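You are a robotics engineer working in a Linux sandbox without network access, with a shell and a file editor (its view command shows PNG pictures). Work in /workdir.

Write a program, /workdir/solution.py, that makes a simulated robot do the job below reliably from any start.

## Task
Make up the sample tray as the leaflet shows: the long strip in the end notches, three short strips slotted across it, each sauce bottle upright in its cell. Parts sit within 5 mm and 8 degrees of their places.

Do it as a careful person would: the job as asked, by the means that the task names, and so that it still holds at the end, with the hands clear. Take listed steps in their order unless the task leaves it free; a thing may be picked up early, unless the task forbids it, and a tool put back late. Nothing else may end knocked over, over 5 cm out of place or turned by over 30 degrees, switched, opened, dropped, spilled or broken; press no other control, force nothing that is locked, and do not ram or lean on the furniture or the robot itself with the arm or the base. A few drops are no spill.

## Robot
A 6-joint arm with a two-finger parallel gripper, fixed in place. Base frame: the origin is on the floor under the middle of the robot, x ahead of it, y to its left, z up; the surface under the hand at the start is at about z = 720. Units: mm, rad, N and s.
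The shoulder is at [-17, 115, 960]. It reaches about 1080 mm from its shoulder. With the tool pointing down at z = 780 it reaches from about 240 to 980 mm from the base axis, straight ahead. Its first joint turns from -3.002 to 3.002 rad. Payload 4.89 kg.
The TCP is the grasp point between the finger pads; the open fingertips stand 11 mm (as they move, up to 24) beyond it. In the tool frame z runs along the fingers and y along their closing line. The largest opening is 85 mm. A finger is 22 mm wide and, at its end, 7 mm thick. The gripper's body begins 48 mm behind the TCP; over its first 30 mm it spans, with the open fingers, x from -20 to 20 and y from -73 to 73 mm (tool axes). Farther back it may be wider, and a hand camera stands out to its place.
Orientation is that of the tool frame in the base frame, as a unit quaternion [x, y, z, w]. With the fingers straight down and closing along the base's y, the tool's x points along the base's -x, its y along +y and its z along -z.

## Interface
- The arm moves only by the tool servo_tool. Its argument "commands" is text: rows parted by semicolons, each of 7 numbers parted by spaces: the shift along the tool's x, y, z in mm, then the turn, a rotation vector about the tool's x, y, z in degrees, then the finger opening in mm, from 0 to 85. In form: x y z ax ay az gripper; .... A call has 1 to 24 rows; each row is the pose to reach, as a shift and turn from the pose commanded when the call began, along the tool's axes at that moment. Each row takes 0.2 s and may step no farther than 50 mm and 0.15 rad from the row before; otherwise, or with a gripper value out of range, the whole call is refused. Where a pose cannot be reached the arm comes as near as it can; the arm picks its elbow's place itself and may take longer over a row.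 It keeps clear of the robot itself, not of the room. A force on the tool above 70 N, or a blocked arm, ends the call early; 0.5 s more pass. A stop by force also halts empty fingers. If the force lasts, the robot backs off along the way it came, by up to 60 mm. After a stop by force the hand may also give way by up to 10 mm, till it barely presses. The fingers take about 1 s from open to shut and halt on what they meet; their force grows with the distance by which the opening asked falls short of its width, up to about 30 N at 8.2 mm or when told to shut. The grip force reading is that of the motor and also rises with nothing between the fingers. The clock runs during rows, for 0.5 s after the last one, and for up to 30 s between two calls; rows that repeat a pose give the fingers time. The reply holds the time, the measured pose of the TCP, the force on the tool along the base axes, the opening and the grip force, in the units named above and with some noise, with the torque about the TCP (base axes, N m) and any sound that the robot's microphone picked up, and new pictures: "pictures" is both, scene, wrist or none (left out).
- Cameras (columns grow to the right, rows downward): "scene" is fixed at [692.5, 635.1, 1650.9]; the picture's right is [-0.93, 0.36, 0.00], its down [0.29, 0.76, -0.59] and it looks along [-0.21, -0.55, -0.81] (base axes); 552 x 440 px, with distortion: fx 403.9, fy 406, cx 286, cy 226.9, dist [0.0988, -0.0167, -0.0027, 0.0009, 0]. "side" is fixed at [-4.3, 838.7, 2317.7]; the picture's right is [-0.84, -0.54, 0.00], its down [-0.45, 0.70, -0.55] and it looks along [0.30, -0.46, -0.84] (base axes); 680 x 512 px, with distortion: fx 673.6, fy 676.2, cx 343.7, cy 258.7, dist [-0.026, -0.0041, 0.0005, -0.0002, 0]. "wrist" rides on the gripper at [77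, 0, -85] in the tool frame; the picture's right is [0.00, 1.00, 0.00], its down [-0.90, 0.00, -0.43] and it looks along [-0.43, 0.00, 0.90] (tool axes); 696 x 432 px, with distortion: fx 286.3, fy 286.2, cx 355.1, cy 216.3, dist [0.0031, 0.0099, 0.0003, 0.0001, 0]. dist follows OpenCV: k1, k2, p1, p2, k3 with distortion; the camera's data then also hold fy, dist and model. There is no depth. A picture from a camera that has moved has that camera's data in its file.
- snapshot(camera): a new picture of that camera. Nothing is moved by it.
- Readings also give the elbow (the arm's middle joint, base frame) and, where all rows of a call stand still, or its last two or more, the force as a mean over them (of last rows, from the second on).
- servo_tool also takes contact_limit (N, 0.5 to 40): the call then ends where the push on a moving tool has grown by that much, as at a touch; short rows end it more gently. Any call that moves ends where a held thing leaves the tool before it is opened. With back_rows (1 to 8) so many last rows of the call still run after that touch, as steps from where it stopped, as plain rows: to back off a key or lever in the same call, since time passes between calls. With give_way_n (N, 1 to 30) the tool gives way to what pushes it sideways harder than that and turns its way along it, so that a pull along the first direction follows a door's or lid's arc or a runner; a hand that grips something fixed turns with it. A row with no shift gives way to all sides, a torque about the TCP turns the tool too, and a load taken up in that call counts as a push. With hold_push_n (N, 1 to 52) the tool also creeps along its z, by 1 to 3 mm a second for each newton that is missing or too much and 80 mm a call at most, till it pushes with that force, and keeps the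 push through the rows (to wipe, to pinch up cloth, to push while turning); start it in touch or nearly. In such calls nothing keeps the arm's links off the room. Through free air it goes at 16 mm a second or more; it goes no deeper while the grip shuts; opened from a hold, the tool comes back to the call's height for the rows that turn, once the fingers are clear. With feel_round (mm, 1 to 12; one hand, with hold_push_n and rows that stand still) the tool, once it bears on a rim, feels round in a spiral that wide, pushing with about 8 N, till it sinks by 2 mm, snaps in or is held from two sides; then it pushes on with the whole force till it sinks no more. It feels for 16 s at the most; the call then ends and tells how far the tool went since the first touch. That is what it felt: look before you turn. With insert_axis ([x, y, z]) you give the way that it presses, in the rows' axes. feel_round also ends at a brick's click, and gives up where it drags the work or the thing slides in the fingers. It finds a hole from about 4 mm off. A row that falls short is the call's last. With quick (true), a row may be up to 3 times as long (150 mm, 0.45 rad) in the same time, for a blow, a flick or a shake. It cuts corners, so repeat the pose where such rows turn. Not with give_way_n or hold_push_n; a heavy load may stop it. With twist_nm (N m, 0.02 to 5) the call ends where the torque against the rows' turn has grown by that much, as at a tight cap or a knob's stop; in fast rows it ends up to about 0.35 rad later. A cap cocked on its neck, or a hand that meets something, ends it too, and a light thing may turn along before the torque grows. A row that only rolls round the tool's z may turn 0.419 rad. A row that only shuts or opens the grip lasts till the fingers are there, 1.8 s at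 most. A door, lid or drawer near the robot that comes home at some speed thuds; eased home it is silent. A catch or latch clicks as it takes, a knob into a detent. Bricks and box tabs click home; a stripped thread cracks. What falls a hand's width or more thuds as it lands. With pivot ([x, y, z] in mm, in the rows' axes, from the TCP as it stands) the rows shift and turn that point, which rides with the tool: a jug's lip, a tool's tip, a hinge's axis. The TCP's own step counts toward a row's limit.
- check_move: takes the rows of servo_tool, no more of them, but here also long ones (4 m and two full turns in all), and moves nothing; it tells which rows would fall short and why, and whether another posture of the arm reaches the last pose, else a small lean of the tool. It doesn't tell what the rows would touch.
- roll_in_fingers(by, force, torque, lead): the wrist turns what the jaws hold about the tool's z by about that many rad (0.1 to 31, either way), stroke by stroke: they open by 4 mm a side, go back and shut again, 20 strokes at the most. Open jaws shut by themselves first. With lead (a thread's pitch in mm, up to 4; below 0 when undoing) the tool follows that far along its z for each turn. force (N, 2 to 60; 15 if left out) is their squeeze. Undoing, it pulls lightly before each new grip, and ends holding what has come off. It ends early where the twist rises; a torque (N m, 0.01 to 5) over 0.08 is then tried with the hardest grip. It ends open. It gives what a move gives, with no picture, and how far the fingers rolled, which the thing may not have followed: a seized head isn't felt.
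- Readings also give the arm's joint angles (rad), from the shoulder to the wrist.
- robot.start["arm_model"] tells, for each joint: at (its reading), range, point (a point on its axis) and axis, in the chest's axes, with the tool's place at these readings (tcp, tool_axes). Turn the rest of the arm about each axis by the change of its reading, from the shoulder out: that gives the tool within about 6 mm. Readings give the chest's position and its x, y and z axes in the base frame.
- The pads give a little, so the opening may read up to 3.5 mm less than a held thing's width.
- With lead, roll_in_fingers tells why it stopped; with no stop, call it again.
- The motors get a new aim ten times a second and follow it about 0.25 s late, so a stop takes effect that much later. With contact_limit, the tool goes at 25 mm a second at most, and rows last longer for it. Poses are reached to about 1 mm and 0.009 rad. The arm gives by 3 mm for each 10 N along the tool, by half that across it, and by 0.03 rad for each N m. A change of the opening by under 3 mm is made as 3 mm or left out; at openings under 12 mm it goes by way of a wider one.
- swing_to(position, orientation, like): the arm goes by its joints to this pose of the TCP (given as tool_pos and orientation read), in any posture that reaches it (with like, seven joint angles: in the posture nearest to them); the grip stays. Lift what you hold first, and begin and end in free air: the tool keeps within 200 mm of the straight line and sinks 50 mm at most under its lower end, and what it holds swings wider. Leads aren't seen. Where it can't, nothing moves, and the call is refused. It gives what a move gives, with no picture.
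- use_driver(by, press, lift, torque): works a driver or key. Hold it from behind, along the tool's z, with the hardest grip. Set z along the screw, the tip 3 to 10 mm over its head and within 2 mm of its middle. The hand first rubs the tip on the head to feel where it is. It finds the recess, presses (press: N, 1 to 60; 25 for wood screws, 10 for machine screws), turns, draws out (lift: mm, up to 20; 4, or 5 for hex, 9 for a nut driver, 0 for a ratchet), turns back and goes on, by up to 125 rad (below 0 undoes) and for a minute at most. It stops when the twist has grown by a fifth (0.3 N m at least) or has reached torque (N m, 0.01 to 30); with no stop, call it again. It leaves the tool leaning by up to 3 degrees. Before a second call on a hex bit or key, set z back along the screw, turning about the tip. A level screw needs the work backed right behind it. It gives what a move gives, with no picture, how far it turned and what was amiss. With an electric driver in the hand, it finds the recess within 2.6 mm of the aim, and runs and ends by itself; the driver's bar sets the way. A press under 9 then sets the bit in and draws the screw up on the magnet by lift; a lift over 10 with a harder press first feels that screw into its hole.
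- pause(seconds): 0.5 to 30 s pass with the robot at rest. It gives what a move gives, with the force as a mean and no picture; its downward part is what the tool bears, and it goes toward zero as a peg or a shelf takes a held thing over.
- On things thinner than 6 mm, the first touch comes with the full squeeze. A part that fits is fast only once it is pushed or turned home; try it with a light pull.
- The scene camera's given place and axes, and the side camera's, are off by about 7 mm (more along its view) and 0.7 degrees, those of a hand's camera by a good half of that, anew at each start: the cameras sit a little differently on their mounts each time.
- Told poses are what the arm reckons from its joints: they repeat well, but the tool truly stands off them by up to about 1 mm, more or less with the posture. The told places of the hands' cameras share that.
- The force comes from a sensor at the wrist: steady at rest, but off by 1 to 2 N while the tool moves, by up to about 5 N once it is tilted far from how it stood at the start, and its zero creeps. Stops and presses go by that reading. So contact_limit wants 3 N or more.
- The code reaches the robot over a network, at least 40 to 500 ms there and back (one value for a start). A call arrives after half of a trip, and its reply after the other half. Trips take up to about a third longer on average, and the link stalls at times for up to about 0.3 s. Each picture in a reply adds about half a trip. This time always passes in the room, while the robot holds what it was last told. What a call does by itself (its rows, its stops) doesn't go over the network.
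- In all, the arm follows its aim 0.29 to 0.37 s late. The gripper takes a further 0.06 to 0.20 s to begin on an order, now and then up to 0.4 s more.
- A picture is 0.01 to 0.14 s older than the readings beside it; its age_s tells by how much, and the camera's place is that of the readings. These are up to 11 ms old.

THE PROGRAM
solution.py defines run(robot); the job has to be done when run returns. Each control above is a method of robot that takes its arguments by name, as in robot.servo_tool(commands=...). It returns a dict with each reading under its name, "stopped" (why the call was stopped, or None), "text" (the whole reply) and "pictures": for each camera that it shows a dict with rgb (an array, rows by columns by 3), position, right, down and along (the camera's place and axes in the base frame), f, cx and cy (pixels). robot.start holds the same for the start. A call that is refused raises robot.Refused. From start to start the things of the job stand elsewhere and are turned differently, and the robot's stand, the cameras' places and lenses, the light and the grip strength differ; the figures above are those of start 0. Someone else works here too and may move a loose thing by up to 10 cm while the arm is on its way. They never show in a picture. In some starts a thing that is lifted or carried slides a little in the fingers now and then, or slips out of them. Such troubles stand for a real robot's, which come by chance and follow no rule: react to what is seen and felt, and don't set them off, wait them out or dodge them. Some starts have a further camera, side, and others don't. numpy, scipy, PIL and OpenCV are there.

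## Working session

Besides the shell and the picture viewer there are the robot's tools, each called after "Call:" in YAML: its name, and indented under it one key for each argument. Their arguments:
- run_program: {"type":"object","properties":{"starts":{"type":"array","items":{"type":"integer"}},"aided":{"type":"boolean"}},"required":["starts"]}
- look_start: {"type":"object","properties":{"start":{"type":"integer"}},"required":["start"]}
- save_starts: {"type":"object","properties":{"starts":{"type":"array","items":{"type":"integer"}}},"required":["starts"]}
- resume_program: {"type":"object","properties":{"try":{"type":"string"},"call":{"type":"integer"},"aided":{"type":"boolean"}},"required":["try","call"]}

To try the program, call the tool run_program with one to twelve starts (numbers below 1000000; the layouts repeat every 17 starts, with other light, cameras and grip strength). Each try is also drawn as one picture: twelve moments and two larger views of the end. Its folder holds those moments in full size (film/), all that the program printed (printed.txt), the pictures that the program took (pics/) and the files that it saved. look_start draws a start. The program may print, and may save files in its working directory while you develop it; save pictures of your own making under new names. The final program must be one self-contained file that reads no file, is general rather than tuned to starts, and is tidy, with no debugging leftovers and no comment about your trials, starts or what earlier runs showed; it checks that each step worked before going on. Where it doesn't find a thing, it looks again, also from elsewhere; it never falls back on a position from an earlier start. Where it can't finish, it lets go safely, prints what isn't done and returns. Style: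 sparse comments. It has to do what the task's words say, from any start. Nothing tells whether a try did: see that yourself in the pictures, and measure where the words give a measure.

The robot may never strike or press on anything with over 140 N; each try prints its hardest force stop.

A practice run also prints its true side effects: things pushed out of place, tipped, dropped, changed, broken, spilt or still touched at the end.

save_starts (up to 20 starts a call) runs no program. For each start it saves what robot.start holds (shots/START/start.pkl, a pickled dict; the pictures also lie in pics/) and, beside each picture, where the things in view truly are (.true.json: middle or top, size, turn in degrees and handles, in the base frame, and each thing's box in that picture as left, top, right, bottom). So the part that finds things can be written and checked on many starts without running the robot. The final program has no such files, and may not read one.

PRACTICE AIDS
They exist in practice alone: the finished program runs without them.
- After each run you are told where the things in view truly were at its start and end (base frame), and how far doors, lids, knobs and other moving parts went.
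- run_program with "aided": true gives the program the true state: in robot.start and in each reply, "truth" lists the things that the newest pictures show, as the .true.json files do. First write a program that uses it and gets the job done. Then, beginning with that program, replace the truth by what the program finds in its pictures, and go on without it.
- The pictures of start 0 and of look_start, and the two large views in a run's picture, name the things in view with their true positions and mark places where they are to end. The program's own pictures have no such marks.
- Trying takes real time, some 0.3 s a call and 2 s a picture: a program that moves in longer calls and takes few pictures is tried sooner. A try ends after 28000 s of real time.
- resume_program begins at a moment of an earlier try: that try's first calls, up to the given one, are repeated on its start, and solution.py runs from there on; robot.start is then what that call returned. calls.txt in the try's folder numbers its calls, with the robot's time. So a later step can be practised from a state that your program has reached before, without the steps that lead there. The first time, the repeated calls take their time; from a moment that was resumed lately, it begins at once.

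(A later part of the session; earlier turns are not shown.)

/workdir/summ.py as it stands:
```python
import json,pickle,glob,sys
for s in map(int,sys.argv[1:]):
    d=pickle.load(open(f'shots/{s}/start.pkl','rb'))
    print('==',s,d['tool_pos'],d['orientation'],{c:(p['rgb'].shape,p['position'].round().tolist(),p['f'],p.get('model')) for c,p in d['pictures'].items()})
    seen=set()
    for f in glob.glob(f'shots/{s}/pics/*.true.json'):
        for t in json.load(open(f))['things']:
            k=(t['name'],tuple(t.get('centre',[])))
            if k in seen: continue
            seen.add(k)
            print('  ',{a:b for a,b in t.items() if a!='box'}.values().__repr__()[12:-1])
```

View /workdir/pics/m_scene0.png

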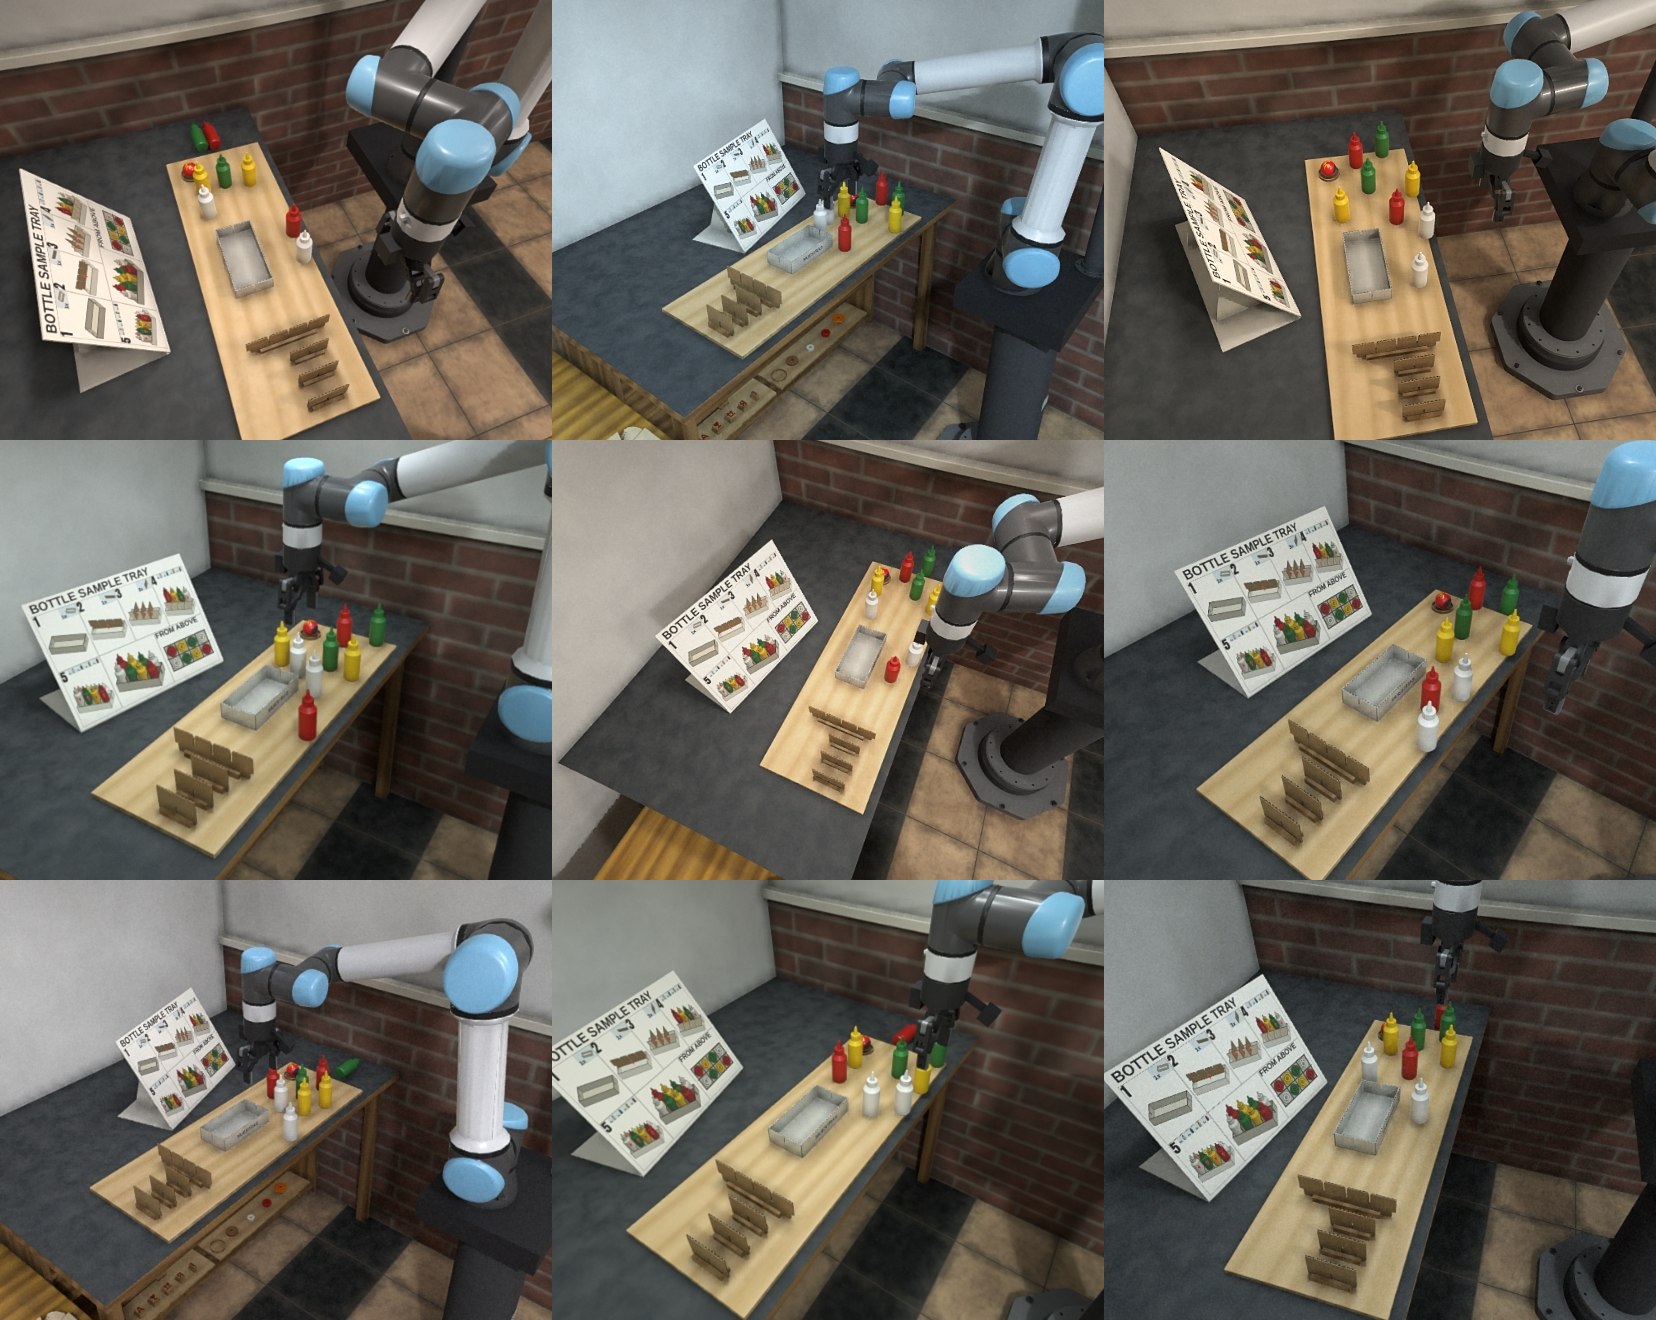

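```bash
cd /workdir; python3 summ.py 9 10 11 12 13 14 15 16 | grep -v short | sed 's/\[41.0, 41.0, 124.0\], //; s/ sauce bottle//' | cut -c1-200
```

```text
== 9 [564.2, -203.7, 992.3] [0.0, 1.0, -0.001, 0.0] {'scene': ((440, 552, 3), [330.0, 768.0, 1477.0], 462.4, 'radial'), 'wrist': ((432, 696, 3), [487.0, -203.0, 1076.0], 286.3, 'radial'), 'side': ((51
   ['long divider strip', [615.0, 367.0, 763.0], [199.0, 3.0, 58.0], 0.0, 0, [734.0, 792.0]]
   ['red', [495.0, 141.0, 794.0], 91.0, 0, [732.0, 856.0]]
   ['yellow', [488.0, -147.0, 794.0], 8.0, 0, [732.0, 856.0]]
   ['green', [554.0, -227.0, 794.0], -115.0, 0, [732.0, 856.0]]
   ['white', [504.0, 71.0, 794.0], -164.0, 0, [732.0, 856.0]]
   ['red', [644.0, -246.0, 794.0], -19.0, 0, [732.0, 856.0]]
   ['yellow', [706.0, -52.0, 794.0], 30.0, 0, [732.0, 856.0]]
   ['green', [591.0, -122.0, 794.0], -166.0, 0, [732.0, 856.0]]
   ['white', [557.0, -358.0, 740.0], 4.0, 90, [713.0, 767.0]]
   ['rubber ball', [710.0, -218.0, 754.0], [45.0, 45.0, 45.0], -90.0, 0, [732.0, 777.0]]
   ['white sample tray', [650.0, 132.0, 753.0], [191.0, 97.0, 42.0], -90.0, 0, [732.0, 774.0]]
   ['bottle work board', [625.0, 132.0, 733.0], [840.0, 300.0, 26.0], -90.0, 0, [720.0, 746.0]]
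== 10 [438.6, -239.8, 1014.4] [0.001, 1.0, 0.001, 0.0] {'scene': ((440, 552, 3), [133.0, 338.0, 1705.0], 380.5, 'radial'), 'wrist': ((432, 696, 3), [362.0, -240.0, 1098.0], 286.3, 'radial'), 'side': (
   ['long divider strip', [715.0, 367.0, 763.0], [199.0, 3.0, 58.0], 0.0, 0, [734.0, 792.0]]
   ['red', [790.0, -58.0, 794.0], -90.0, 0, [732.0, 856.0]]
   ['yellow', [698.0, -66.0, 794.0], -171.0, 0, [732.0, 856.0]]
   ['green', [611.0, -283.0, 794.0], -52.0, 0, [732.0, 856.0]]
   ['white', [715.0, -1.0, 794.0], 0.0, 0, [732.0, 856.0]]
   ['red', [714.0, -202.0, 794.0], -32.0, 0, [732.0, 856.0]]
   ['yellow', [790.0, -138.0, 794.0], -90.0, 0, [732.0, 856.0]]
   ['green', [705.0, -138.0, 794.0], -90.0, 0, [732.0, 856.0]]
   ['white', [641.0, 62.0, 794.0], -11.0, 0, [732.0, 856.0]]
== 11 [549.8, 107.7, 1034.2] [0.0, 1.0, 0.0, 0.0] {'scene': ((440, 552, 3), [-139.0, 904.0, 1737.0], 597.7, 'radial'), 'wrist': ((432, 696, 3), [473.0, 108.0, 1118.0], 286.3, 'radial'), 'side': ((512,
   ['long divider strip', [615.0, 417.0, 763.0], [199.0, 3.0, 58.0], 0.0, 0, [734.0, 792.0]]
   ['red', [546.0, 55.0, 794.0], -137.0, 0, [732.0, 856.0]]
   ['yellow', [477.0, -60.0, 794.0], -32.0, 0, [732.0, 856.0]]
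   ['green', [514.0, -218.0, 794.0], -81.0, 0, [732.0, 856.0]]
   ['white', [526.0, 140.0, 794.0], 76.0, 0, [732.0, 856.0]]
   ['red', [634.0, -213.0, 794.0], -17.0, 0, [732.0, 856.0]]
   ['yellow', [690.0, -88.0, 794.0], -90.0, 0, [732.0, 856.0]]
   ['green', [632.0, -77.0, 794.0], -1.0, 0, [732.0, 856.0]]
   ['white', [668.0, 14.0, 794.0], 98.0, 0, [732.0, 856.0]]
   ['white sample tray', [650.0, 182.0, 753.0], [191.0, 97.0, 42.0], -90.0, 0, [732.0, 774.0]]
   ['bottle work board', [625.0, 182.0, 733.0], [840.0, 300.0, 26.0], -90.0, 0, [720.0, 746.0]]
   ['rubber ball', [710.0, -168.0, 754.0], [45.0, 45.0, 45.0], -90.0, 0, [732.0, 777.0]]
== 12 [407.6, 271.7, 1038.4] [0.0, 1.0, 0.0, -0.001] {'scene': ((440, 552, 3), [-492.0, 628.0, 1481.0], 463.4, 'radial'), 'wrist': ((432, 696, 3), [331.0, 271.0, 1122.0], 286.3, 'radial'), 'side': ((5
   ['long divider strip', [105.0, 765.0, 763.0], [199.0, 3.0, 58.0], 45.0, 0, [734.0, 792.0]]
   ['red', [472.0, 513.0, 794.0], -18.0, 0, [732.0, 856.0]]
   ['yellow', [354.0, 321.0, 794.0], 96.0, 0, [732.0, 856.0]]
   ['green', [514.0, 217.0, 782.0], -129.0, 0, [720.0, 844.0]]
   ['white', [270.0, 458.0, 794.0], -112.0, 0, [732.0, 856.0]]
   ['red', [648.0, 264.0, 740.0], -134.0, 90, [712.0, 768.0]]
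   ['yellow', [515.0, 461.0, 794.0], -45.0, 0, [732.0, 856.0]]
   ['green', [455.0, 401.0, 794.0], -45.0, 0, [732.0, 856.0]]
   ['white', [356.0, 472.0, 794.0], -69.0, 0, [732.0, 856.0]]
   ['rubber ball', [586.0, 418.0, 754.0], [45.0, 45.0, 45.0], -45.0, 0, [732.0, 777.0]]
== 13 [475.8, 297.1, 1076.9] [0.0, 1.0, 0.0, 0.0] {'scene': ((440, 552, 3), [860.0, 669.0, 1726.0], 437.1, 'radial'), 'wrist': ((432, 696, 3), [399.0, 297.0, 1161.0], 286.3, 'radial'), 'side': ((512, 
   ['long divider strip', [665.0, 417.0, 763.0], [199.0, 3.0, 58.0], 0.0, 0, [734.0, 792.0]]
   ['red', [740.0, -8.0, 794.0], -90.0, 0, [732.0, 856.0]]
   ['yellow', [530.0, -79.0, 794.0], -75.0, 0, [732.0, 856.0]]
   ['green', [577.0, -231.0, 794.0], -30.0, 0, [732.0, 856.0]]
   ['white', [655.0, -8.0, 794.0], -90.0, 0, [732.0, 856.0]]
   ['red', [688.0, -324.0, 740.0], -1.0, 90, [711.0, 769.0]]
   ['yellow', [740.0, -88.0, 794.0], -90.0, 0, [732.0, 856.0]]
   ['green', [636.0, -86.0, 794.0], 75.0, 0, [732.0, 856.0]]
   ['white', [568.0, 75.0, 794.0], 18.0, 0, [732.0, 856.0]]
   ['bottle work board', [675.0, 182.0, 733.0], [840.0, 300.0, 26.0], -90.0, 0, [720.0, 746.0]]
   ['white sample tray', [700.0, 182.0, 753.0], [191.0, 97.0, 42.0], -90.0, 0, [732.0, 774.0]]
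== 14 [639.3, -65.3, 1043.4] [0.0, 1.0, 0.0, 0.0] {'scene': ((440, 552, 3), [0.0, 618.0, 1385.0], 406.0, 'radial'), 'wrist': ((432, 696, 3), [563.0, -65.0, 1127.0], 286.3, 'radial'), 'side': ((512, 68
   ['long divider strip', [665.0, 417.0, 763.0], [199.0, 3.0, 58.0], 0.0, 0, [734.0, 792.0]]
   ['red', [592.0, 25.0, 794.0], 151.0, 0, [732.0, 856.0]]
   ['yellow', [594.0, -84.0, 794.0], 83.0, 0, [732.0, 856.0]]
   ['green', [653.0, -316.0, 740.0], 177.0, 90, [718.0, 763.0]]
   ['white', [747.0, 45.0, 794.0], 135.0, 0, [732.0, 856.0]]
   ['red', [609.0, -321.0, 740.0], -164.0, 90, [712.0, 768.0]]
   ['yellow', [602.0, -160.0, 794.0], -40.0, 0, [732.0, 856.0]]
   ['green', [655.0, -88.0, 794.0], -90.0, 0, [732.0, 856.0]]
   ['white', [578.0, 112.0, 794.0], 169.0, 0, [732.0, 856.0]]
   ['rubber ball', [760.0, -168.0, 754.0], [45.0, 45.0, 45.0], -90.0, 0, [732.0, 777.0]]
   ['white sample tray', [700.0, 182.0, 753.0], [191.0, 97.0, 42.0], -90.0, 0, [732.0, 774.0]]
   ['bottle work board', [675.0, 182.0, 733.0], [840.0, 300.0, 26.0], -90.0, 0, [720.0, 746.0]]
== 15 [550.9, 109.0, 1047.2] [0.0, 1.0, 0.0, 0.0] {'scene': ((440, 552, 3), [1041.0, -104.0, 1678.0], 373.3, 'radial'), 'wrist': ((432, 696, 3), [474.0, 109.0, 1131.0], 286.3, 'radial'), 'side': ((512
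   ['long divider strip', [765.0, -175.0, 763.0], [199.0, 3.0, 58.0], -45.0, 0, [734.0, 792.0]]
   ['red', [516.0, -259.0, 794.0], 46.0, 0, [732.0, 856.0]]
   ['yellow', [341.0, -465.0, 794.0], -135.0, 0, [732.0, 856.0]]
   ['green', [258.0, -525.0, 794.0], -29.0, 0, [732.0, 856.0]]
   ['white', [456.0, -347.0, 794.0], 27.0, 0, [732.0, 856.0]]
   ['red', [230.0, -673.0, 740.0], 137.0, 90, [712.0, 768.0]]
   ['yellow', [544.0, -488.0, 794.0], 123.0, 0, [732.0, 856.0]]
   ['green', [453.0, -485.0, 794.0], -47.0, 0, [732.0, 856.0]]
   ['white', [583.0, -214.0, 794.0], 101.0, 0, [732.0, 856.0]]
== 16 [560.3, 16.9, 1050.6] [0.0, 1.0, 0.0, 0.001] {'scene': ((440, 552, 3), [692.0, 1177.0, 1731.0], 597.7, 'radial'), 'wrist': ((432, 696, 3), [484.0, 17.0, 1134.0], 286.3, 'radial'), 'side': ((512,
   ['long divider strip', [715.0, 367.0, 763.0], [199.0, 3.0, 58.0], 0.0, 0, [734.0, 792.0]]
   ['red', [790.0, -58.0, 794.0], -90.0, 0, [732.0, 856.0]]
   ['yellow', [614.0, -125.0, 794.0], -173.0, 0, [732.0, 856.0]]
   ['green', [607.0, -252.0, 794.0], 151.0, 0, [732.0, 856.0]]
   ['white', [614.0, -61.0, 794.0], 18.0, 0, [732.0, 856.0]]
   ['red', [683.0, -239.0, 794.0], 77.0, 0, [732.0, 856.0]]
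   ['yellow', [790.0, -138.0, 794.0], -90.0, 0, [732.0, 856.0]]
   ['green', [705.0, -138.0, 794.0], -90.0, 0, [732.0, 856.0]]
   ['white', [631.0, 67.0, 794.0], 9.0, 0, [732.0, 856.0]]
   ['white sample tray', [750.0, 132.0, 753.0], [191.0, 97.0, 42.0], -90.0, 0, [732.0, 774.0]]
   ['bottle work board', [725.0, 132.0, 733.0], [840.0, 300.0, 26.0], -90.0, 0, [720.0, 746.0]]
```

View /workdir/pics/m_scene1.png

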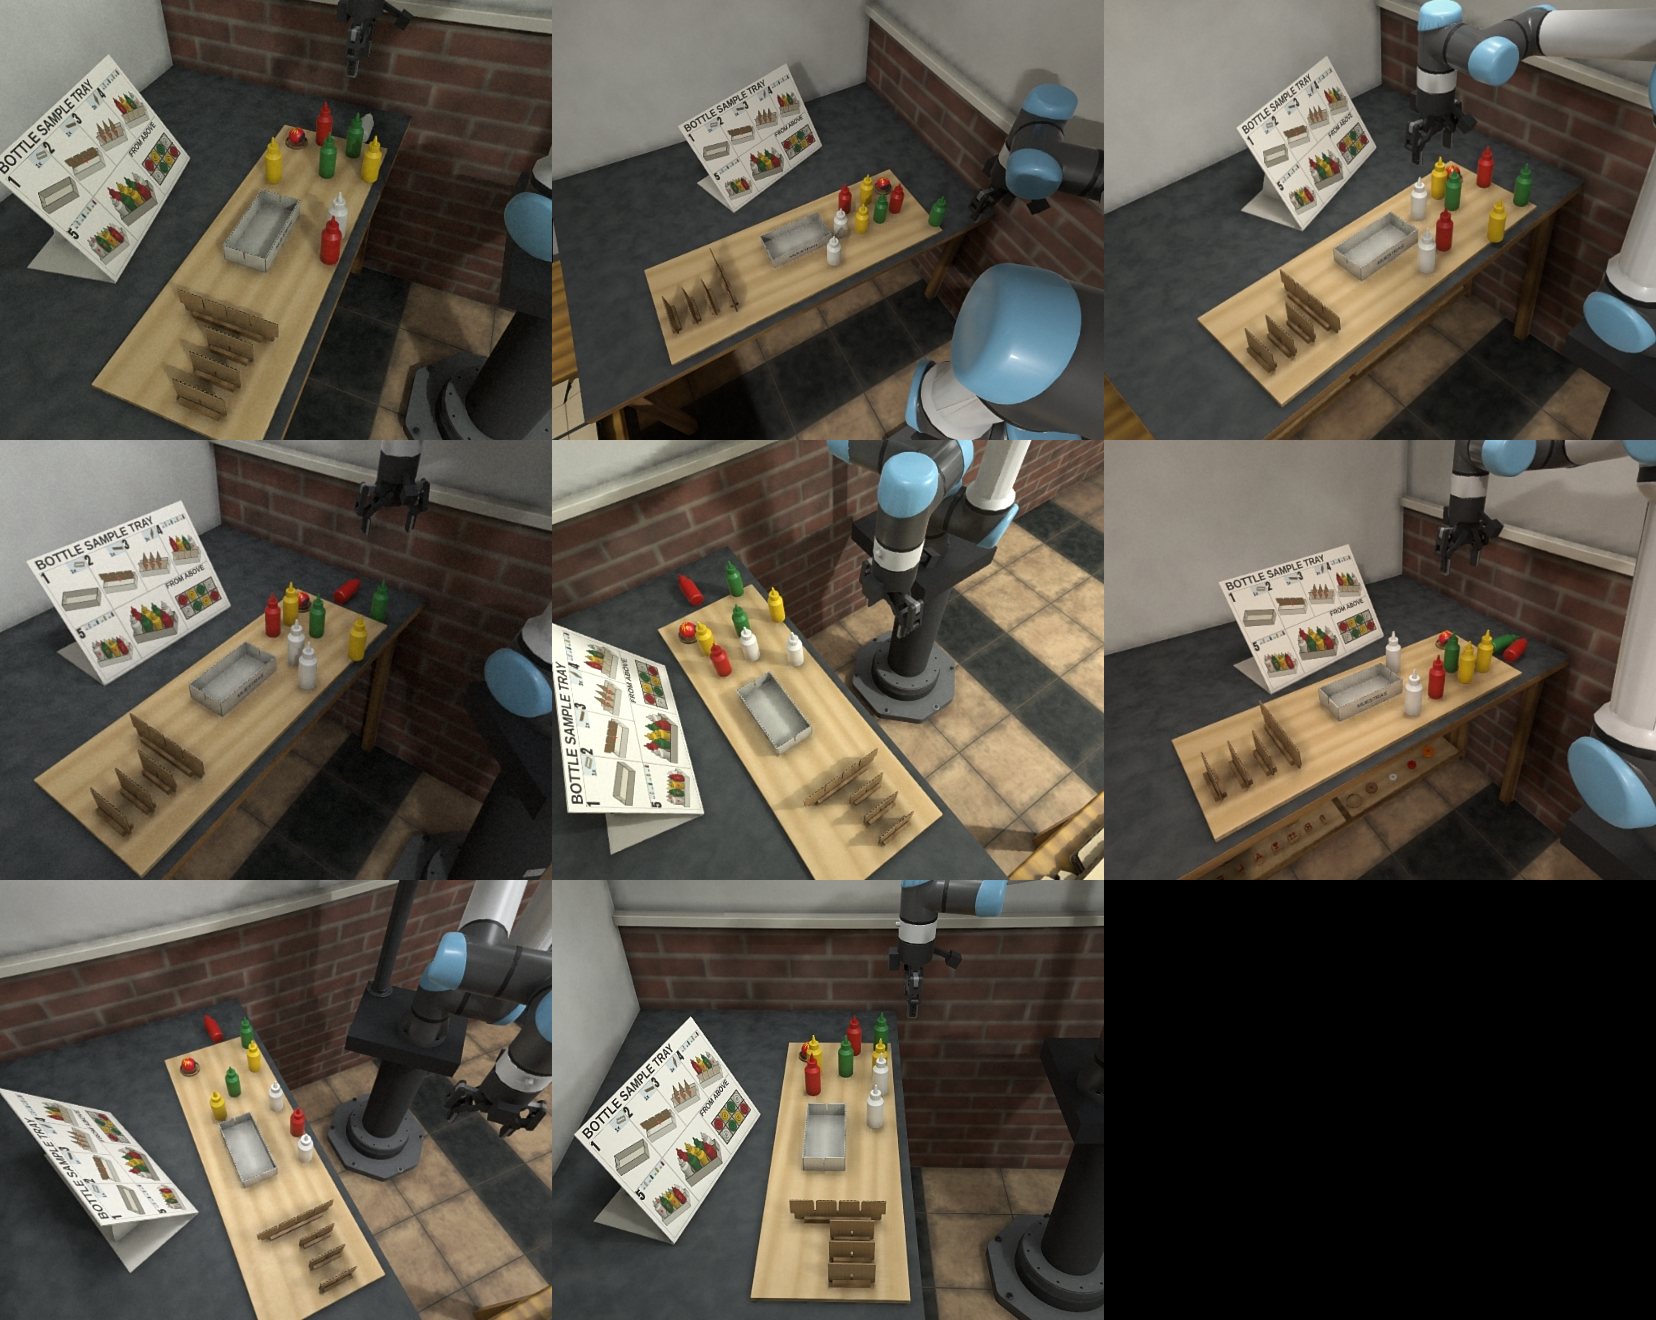

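```bash
cd /workdir; cat > lib0.py <<'E'
import numpy as np, cv2, pickle
from scipy.spatial.transform import Rotation as Rot, Slerp
def Rz(a): return Rot.from_euler('z',a,degrees=True).as_matrix()
def Ry(a): return Rot.from_euler('y',a,degrees=True).as_matrix()
def Rx(a): return Rot.from_euler('x',a,degrees=True).as_matrix()
DOWN=np.diag([-1.,1,-1])
class Arm:
    def __init__(s,robot):
        s.r=robot; s.take(robot.start); s.grip=85; s.n=0
    def take(s,o):
        s.o=o; s.p=np.array(o['tool_pos'],float); s.R=Rot.from_quat(o['orientation']).as_matrix(); return o
    def go(s,p,R=None,grip=None,step=45,pictures=None,hold=0,**kw):
        p=np.array(p,float); R=s.R if R is None else R
        if grip is not None: s.grip=grip
        while True:
            d=s.R.T@(p-s.p); w=Rot.from_matrix(s.R.T@R).as_rotvec()
            n=max(1,int(np.ceil(max(np.linalg.norm(d)/step,np.linalg.norm(w)/0.14))))
            m=min(n,24-hold)
            rows=[np.r_[d*k/n,np.degrees(w)*k/n,s.grip] for k in list(range(1,m+1))+[m]*hold]
            a=dict(kw)
            if pictures and m==n: a['pictures']=pictures
            o=s.take(s.r.servo_tool(commands='; '.join(' '.join('%.3f'%v for v in r) for r in rows),**a))
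            if m==n or o['stopped']: break
        print('go',p.round(1),'->',s.p,'rot err',np.degrees(Rot.from_matrix(R.T@s.R).as_rotvec()).round(2),'F',o['force'],'gap',o['finger_gap'],o['grip_force'],'t',o['t'],o['stopped'])
        if o.get('pictures'):
            pickle.dump(o,open('o%02d.pkl'%s.n,'wb')); s.n+=1
        return o
E
cat lib0.py > solution.py; cat >> solution.py <<'E'
def run(robot):
    a=Arm(robot)
    a.go([700,82,1050],DOWN,pictures='wrist')
    print(a.o['text'])
    a.go([800,82,980],Ry(-25)@DOWN,pictures='wrist')
    a.go([850,-20,920],Ry(-25)@DOWN,pictures='both')
    a.go([700,82,950],DOWN)
    a.go([720,82,860],DOWN,pictures='wrist')
    a.go([700,82,860],Rz(90)@DOWN,pictures='wrist')
    a.go([665,270,880],Rz(90)@DOWN,pictures='wrist')
    a.go([665,280,840],Rz(90)@Ry(-20)@DOWN,pictures='wrist')
    a.go([635,400,880],Rz(90)@DOWN,pictures='wrist')
    a.go([635,400,860],DOWN,pictures='wrist')
    a.go([635,400,950],DOWN)
    a.go([640,-150,1000],DOWN,pictures='wrist')
    a.go([560,141,900],DOWN,pictures='wrist')
E
```

```text
(no output)
```

Call:
run_program:
  starts: [2]
  aided: true

```text
start 2: the program ran to its end; ended at 32 s after 13 calls; force stops 0; side effects: none; picture: runs/003_start2/film.png
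truly, at the start (base frame, mm): long divider strip middle [665.0, 317.0, 763.0], turned 0.0 degrees; short divider strip middle [635.0, 367.0, 763.0], turned 0.0 degrees; short divider strip middle [635.0, 417.0, 763.0], turned 0.0 degrees; short divider strip middle [635.0, 467.0, 763.0], turned 0.0 degrees; red sauce bottle middle [597.0, -65.0, 794.0], turned -179.0 degrees; yellow sauce bottle middle [537.0, -156.0, 794.0], turned 0.0 degrees; green sauce bottle middle [595.0, -325.0, 794.0], turned 166.0 degrees; white sauce bottle middle [528.0, -6.0, 794.0], turned 2.0 degrees; red sauce bottle middle [677.0, -292.0, 794.0], turned -143.0 degrees; yellow sauce bottle middle [741.0, -96.0, 794.0], turned 80.0 degrees; green sauce bottle middle [655.0, -188.0, 794.0], turned -90.0 degrees; white sauce bottle middle [578.0, 141.0, 794.0], turned 16.0 degrees; bottle work board middle [675.0, 82.0, 733.0], turned -90.0 degrees; white sample tray middle [700.0, 82.0, 753.0], turned -90.0 degrees
truly, at the end (base frame, mm): long divider strip middle [665.0, 317.0, 763.0], turned 0.0 degrees; short divider strip middle [635.0, 367.0, 763.0], turned 0.0 degrees; short divider strip middle [635.0, 417.0, 763.0], turned 0.0 degrees; short divider strip middle [635.0, 467.0, 763.0], turned 0.0 degrees; red sauce bottle middle [597.0, -65.0, 794.0], turned -179.0 degrees; yellow sauce bottle middle [537.0, -156.0, 794.0], turned 0.0 degrees; green sauce bottle middle [595.0, -325.0, 794.0], turned 166.0 degrees; white sauce bottle middle [528.0, -6.0, 794.0], turned 2.0 degrees; red sauce bottle middle [677.0, -292.0, 794.0], turned -143.0 degrees; yellow sauce bottle middle [741.0, -96.0, 794.0], turned 80.0 degrees; green sauce bottle middle [655.0, -188.0, 794.0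], turned -90.0 degrees; white sauce bottle middle [578.0, 141.0, 794.0], turned 16.0 degrees; bottle work board middle [675.0, 82.0, 733.0], turned -90.0 degrees; white sample tray middle [700.0, 82.0, 753.0], turned -90.0 degrees
go [ 700.   82. 1050.] -> [ 700.2   82.8 1050.5] rot err [0.   0.   0.11] F [-0.4, 0.0, -0.1] gap 85.3 0.1 t 2.9 None
t: 2.9
tool_pos: [700.2, 82.8, 1050.5]
orientation: [0.001, 1.0, 0.0, 0.0]
force: [-0.4, 0.0, -0.1]
torque: [0.0, -0.08, 0.01]
finger_gap: 85.3
grip_force: 0.1
joint angles: [-0.08, 0.347, 0.0, 1.395, 1.744, 1.571, -0.08]
elbow: [205.0, -5.2, 1359.9]
joints allow a turn about the tool's z of: [3.142, -2.967]
chest position: [0.0, -0.1, 960.0]
chest axes: [[1.0, 0.0, 0.0], [0.0, 1.0, 0.0], [0.0, 0.0, 1.0]]
go [800.  82. 980.] -> [800.6  81.7 979.1] rot err [ 0.22 -0.07 -0.05] F [-0.1, -0.2, 0.0] gap 85.3 0.1 t 5.7 None
go [850. -20. 920.] -> [850.1 -19.9 919.8] rot err [-0.52 -0.07 -0.24] F [0.4, 0.0, -0.4] gap 85.3 0.1 t 7.4 None
go [700.  82. 950.] -> [699.8  83.2 950.5] rot err [ 0.11 -0.11  0.11] F [0.0, 0.1, 0.3] gap 85.3 0.0 t 9.7 None
go [720.  82. 860.] -> [720.3  81.6 859.8] rot err [0.11 0.23 0.11] F [-0.4, 0.0, 0.4] gap 85.3 0.1 t 11.3 None
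go [700.  82. 860.] -> [699.9  82.3 859.9] rot err [ 0.08 -0.08 -0.  ] F [0.3, -0.3, 0.3] gap 85.3 0.0 t 14.7 None
go [665. 270. 880.] -> [665.2 270.3 880. ] rot err [0.08 0.08 0.16] F [-0.4, -0.1, -0.1] gap 85.3 0.0 t 16.8 None
go [665. 280. 840.] -> [664.8 280.  840.1] rot err [-0.31 -0.03  0.14] F [0.0, 0.0, 1.2] gap 85.3 0.1 t 18.4 None
go [635. 400. 880.] -> [633.8 399.2 880. ] rot err [ 0.16 -0.16 -0.  ] F [0.4, -0.3, 0.4] gap 85.3 0.1 t 20.1 None
go [635. 400. 860.] -> [635.4 399.7 859.8] rot err [ 0.23 -0.11 -0.23] F [-0.3, 0.4, 0.7] gap 85.3 0.1 t 23.5 None
go [635. 400. 950.] -> [634.9 400.2 950.3] rot err [0.   0.23 0.23] F [0.1, 0.4, -0.3] gap 85.3 0.0 t 25.2 None
go [ 640. -150. 1000.] -> [ 642.1 -150.4  998.2] rot err [-0.46  0.11 -0.34] F [0.2, 0.7, 0.0] gap 85.3 0.1 t 28.9 None
go [560. 141. 900.] -> [560.7 141.3 898.1] rot err [ 0.57 -0.23  0.23] F [0.2, 0.0, 0.2] gap 85.3 0.2 t 31.5 None
```

```bash
cd /workdir; ls runs/003_start2 runs/003_start2/pics; cat runs/003_start2/calls.txt | cut -c1-150; python3 -c "
from PIL import Image
import glob
fs=sorted(glob.glob('runs/003_start2/pics/*wrist.png'))
print(fs)
ims=[Image.open(f) for f in fs]
M=Image.new('RGB',(696*2,432*3))
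for i,im in enumerate(ims[-10:-4]): M.paste(im,(696*(i%2),432*(i//2)))
M.save('pics/m.png')
M=Image.new('RGB',(696*2,432*3))
for i,im in enumerate(ims[-4:]+ims[:1]): M.paste(im,(696*(i%2),432*(i//2)))
M.save('pics/m2.png')
"
```

```text
runs/003_start2:
calls.txt
film
film.png
o00.pkl
o01.pkl
o02.pkl
o03.pkl
o04.pkl
o05.pkl
o06.pkl
o07.pkl
o08.pkl
o09.pkl
o10.pkl
pics
printed.txt
solution.py

runs/003_start2/pics:
000_scene.json
000_scene.png
000_side.json
000_side.png
000_wrist.json
000_wrist.png
001_wrist.json
001_wrist.png
002_wrist.json
002_wrist.png
004_scene.json
004_scene.png
004_wrist.json
004_wrist.png
006_wrist.json
006_wrist.png
007_wrist.json
007_wrist.png
009_wrist.json
009_wrist.png
010_wrist.json
010_wrist.png
011_wrist.json
011_wrist.png
013_wrist.json
013_wrist.png
016_wrist.json
016_wrist.png
017_wrist.json
017_wrist.png
1 2.9 s servo_tool
2 5.7 s servo_tool
3 7.4 s servo_tool
4 9.7 s servo_tool
5 11.3 s servo_tool
6 14.7 s servo_tool
7 16.8 s servo_tool
8 18.4 s servo_tool
9 20.1 s servo_tool
10 23.5 s servo_tool
11 25.2 s servo_tool
12 28.9 s servo_tool
13 31.5 s servo_tool
['runs/003_start2/pics/000_wrist.png', 'runs/003_start2/pics/001_wrist.png', 'runs/003_start2/pics/002_wrist.png', 'runs/003_start2/pics/004_wrist.png', 'runs/003_start2/pics/006_wrist.png', 'runs/003_start2/pics/007_wrist.png', 'runs/003_start2/pics/009_wrist.png', 'runs/003_start2/pics/010_wrist.png', 'runs/003_start2/pics/011_wrist.png', 'runs/003_start2/pics/013_wrist.png', 'runs/003_start2/pics/016_wrist.png', 'runs/003_start2/pics/017_wrist.png']
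```

View /workdir/pics/m.png

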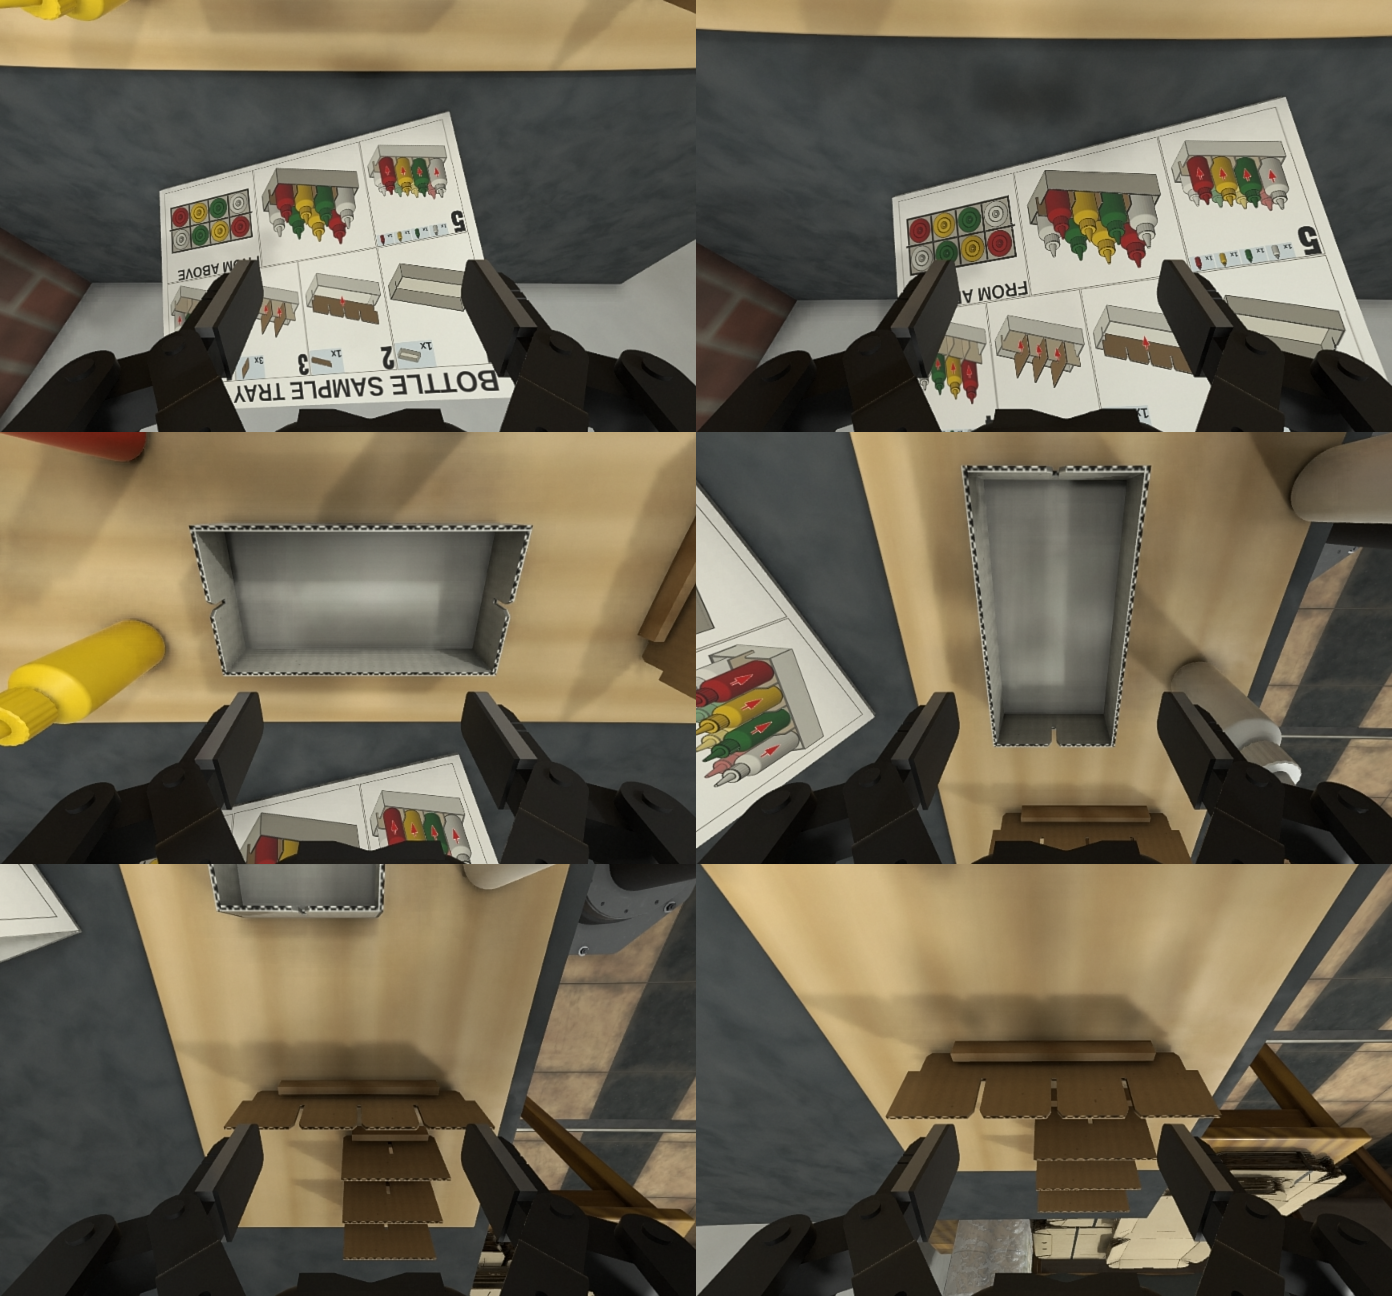

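View /workdir/pics/m2.png

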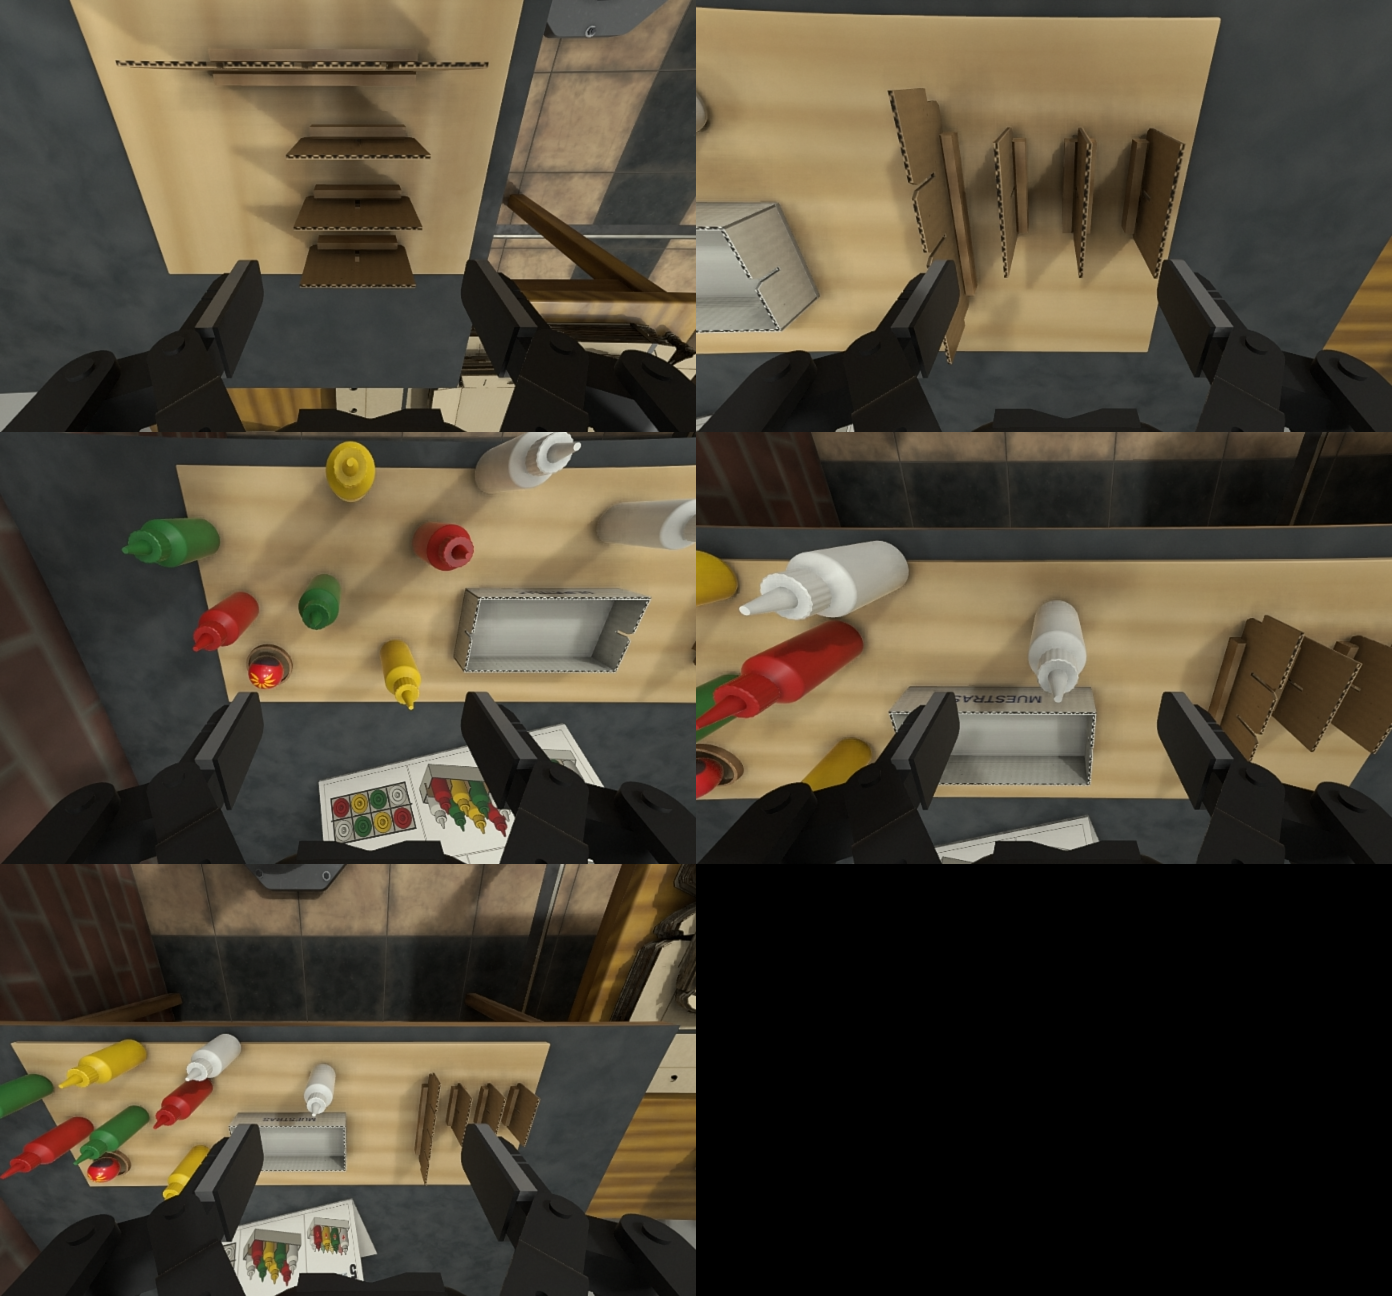

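```bash
cd /workdir; python3 -c "
from PIL import Image
a=Image.open('runs/003_start2/pics/002_wrist.png').crop((140,90,540,420)).rotate(180).resize((1200,990),Image.LANCZOS)
a.save('pics/m.png')
a=Image.open('runs/003_start2/pics/004_wrist.png').crop((180,80,696,432)).rotate(180).resize((1290,880),Image.LANCZOS)
a.save('pics/m2.png')
"
```

```text
(no output)
```

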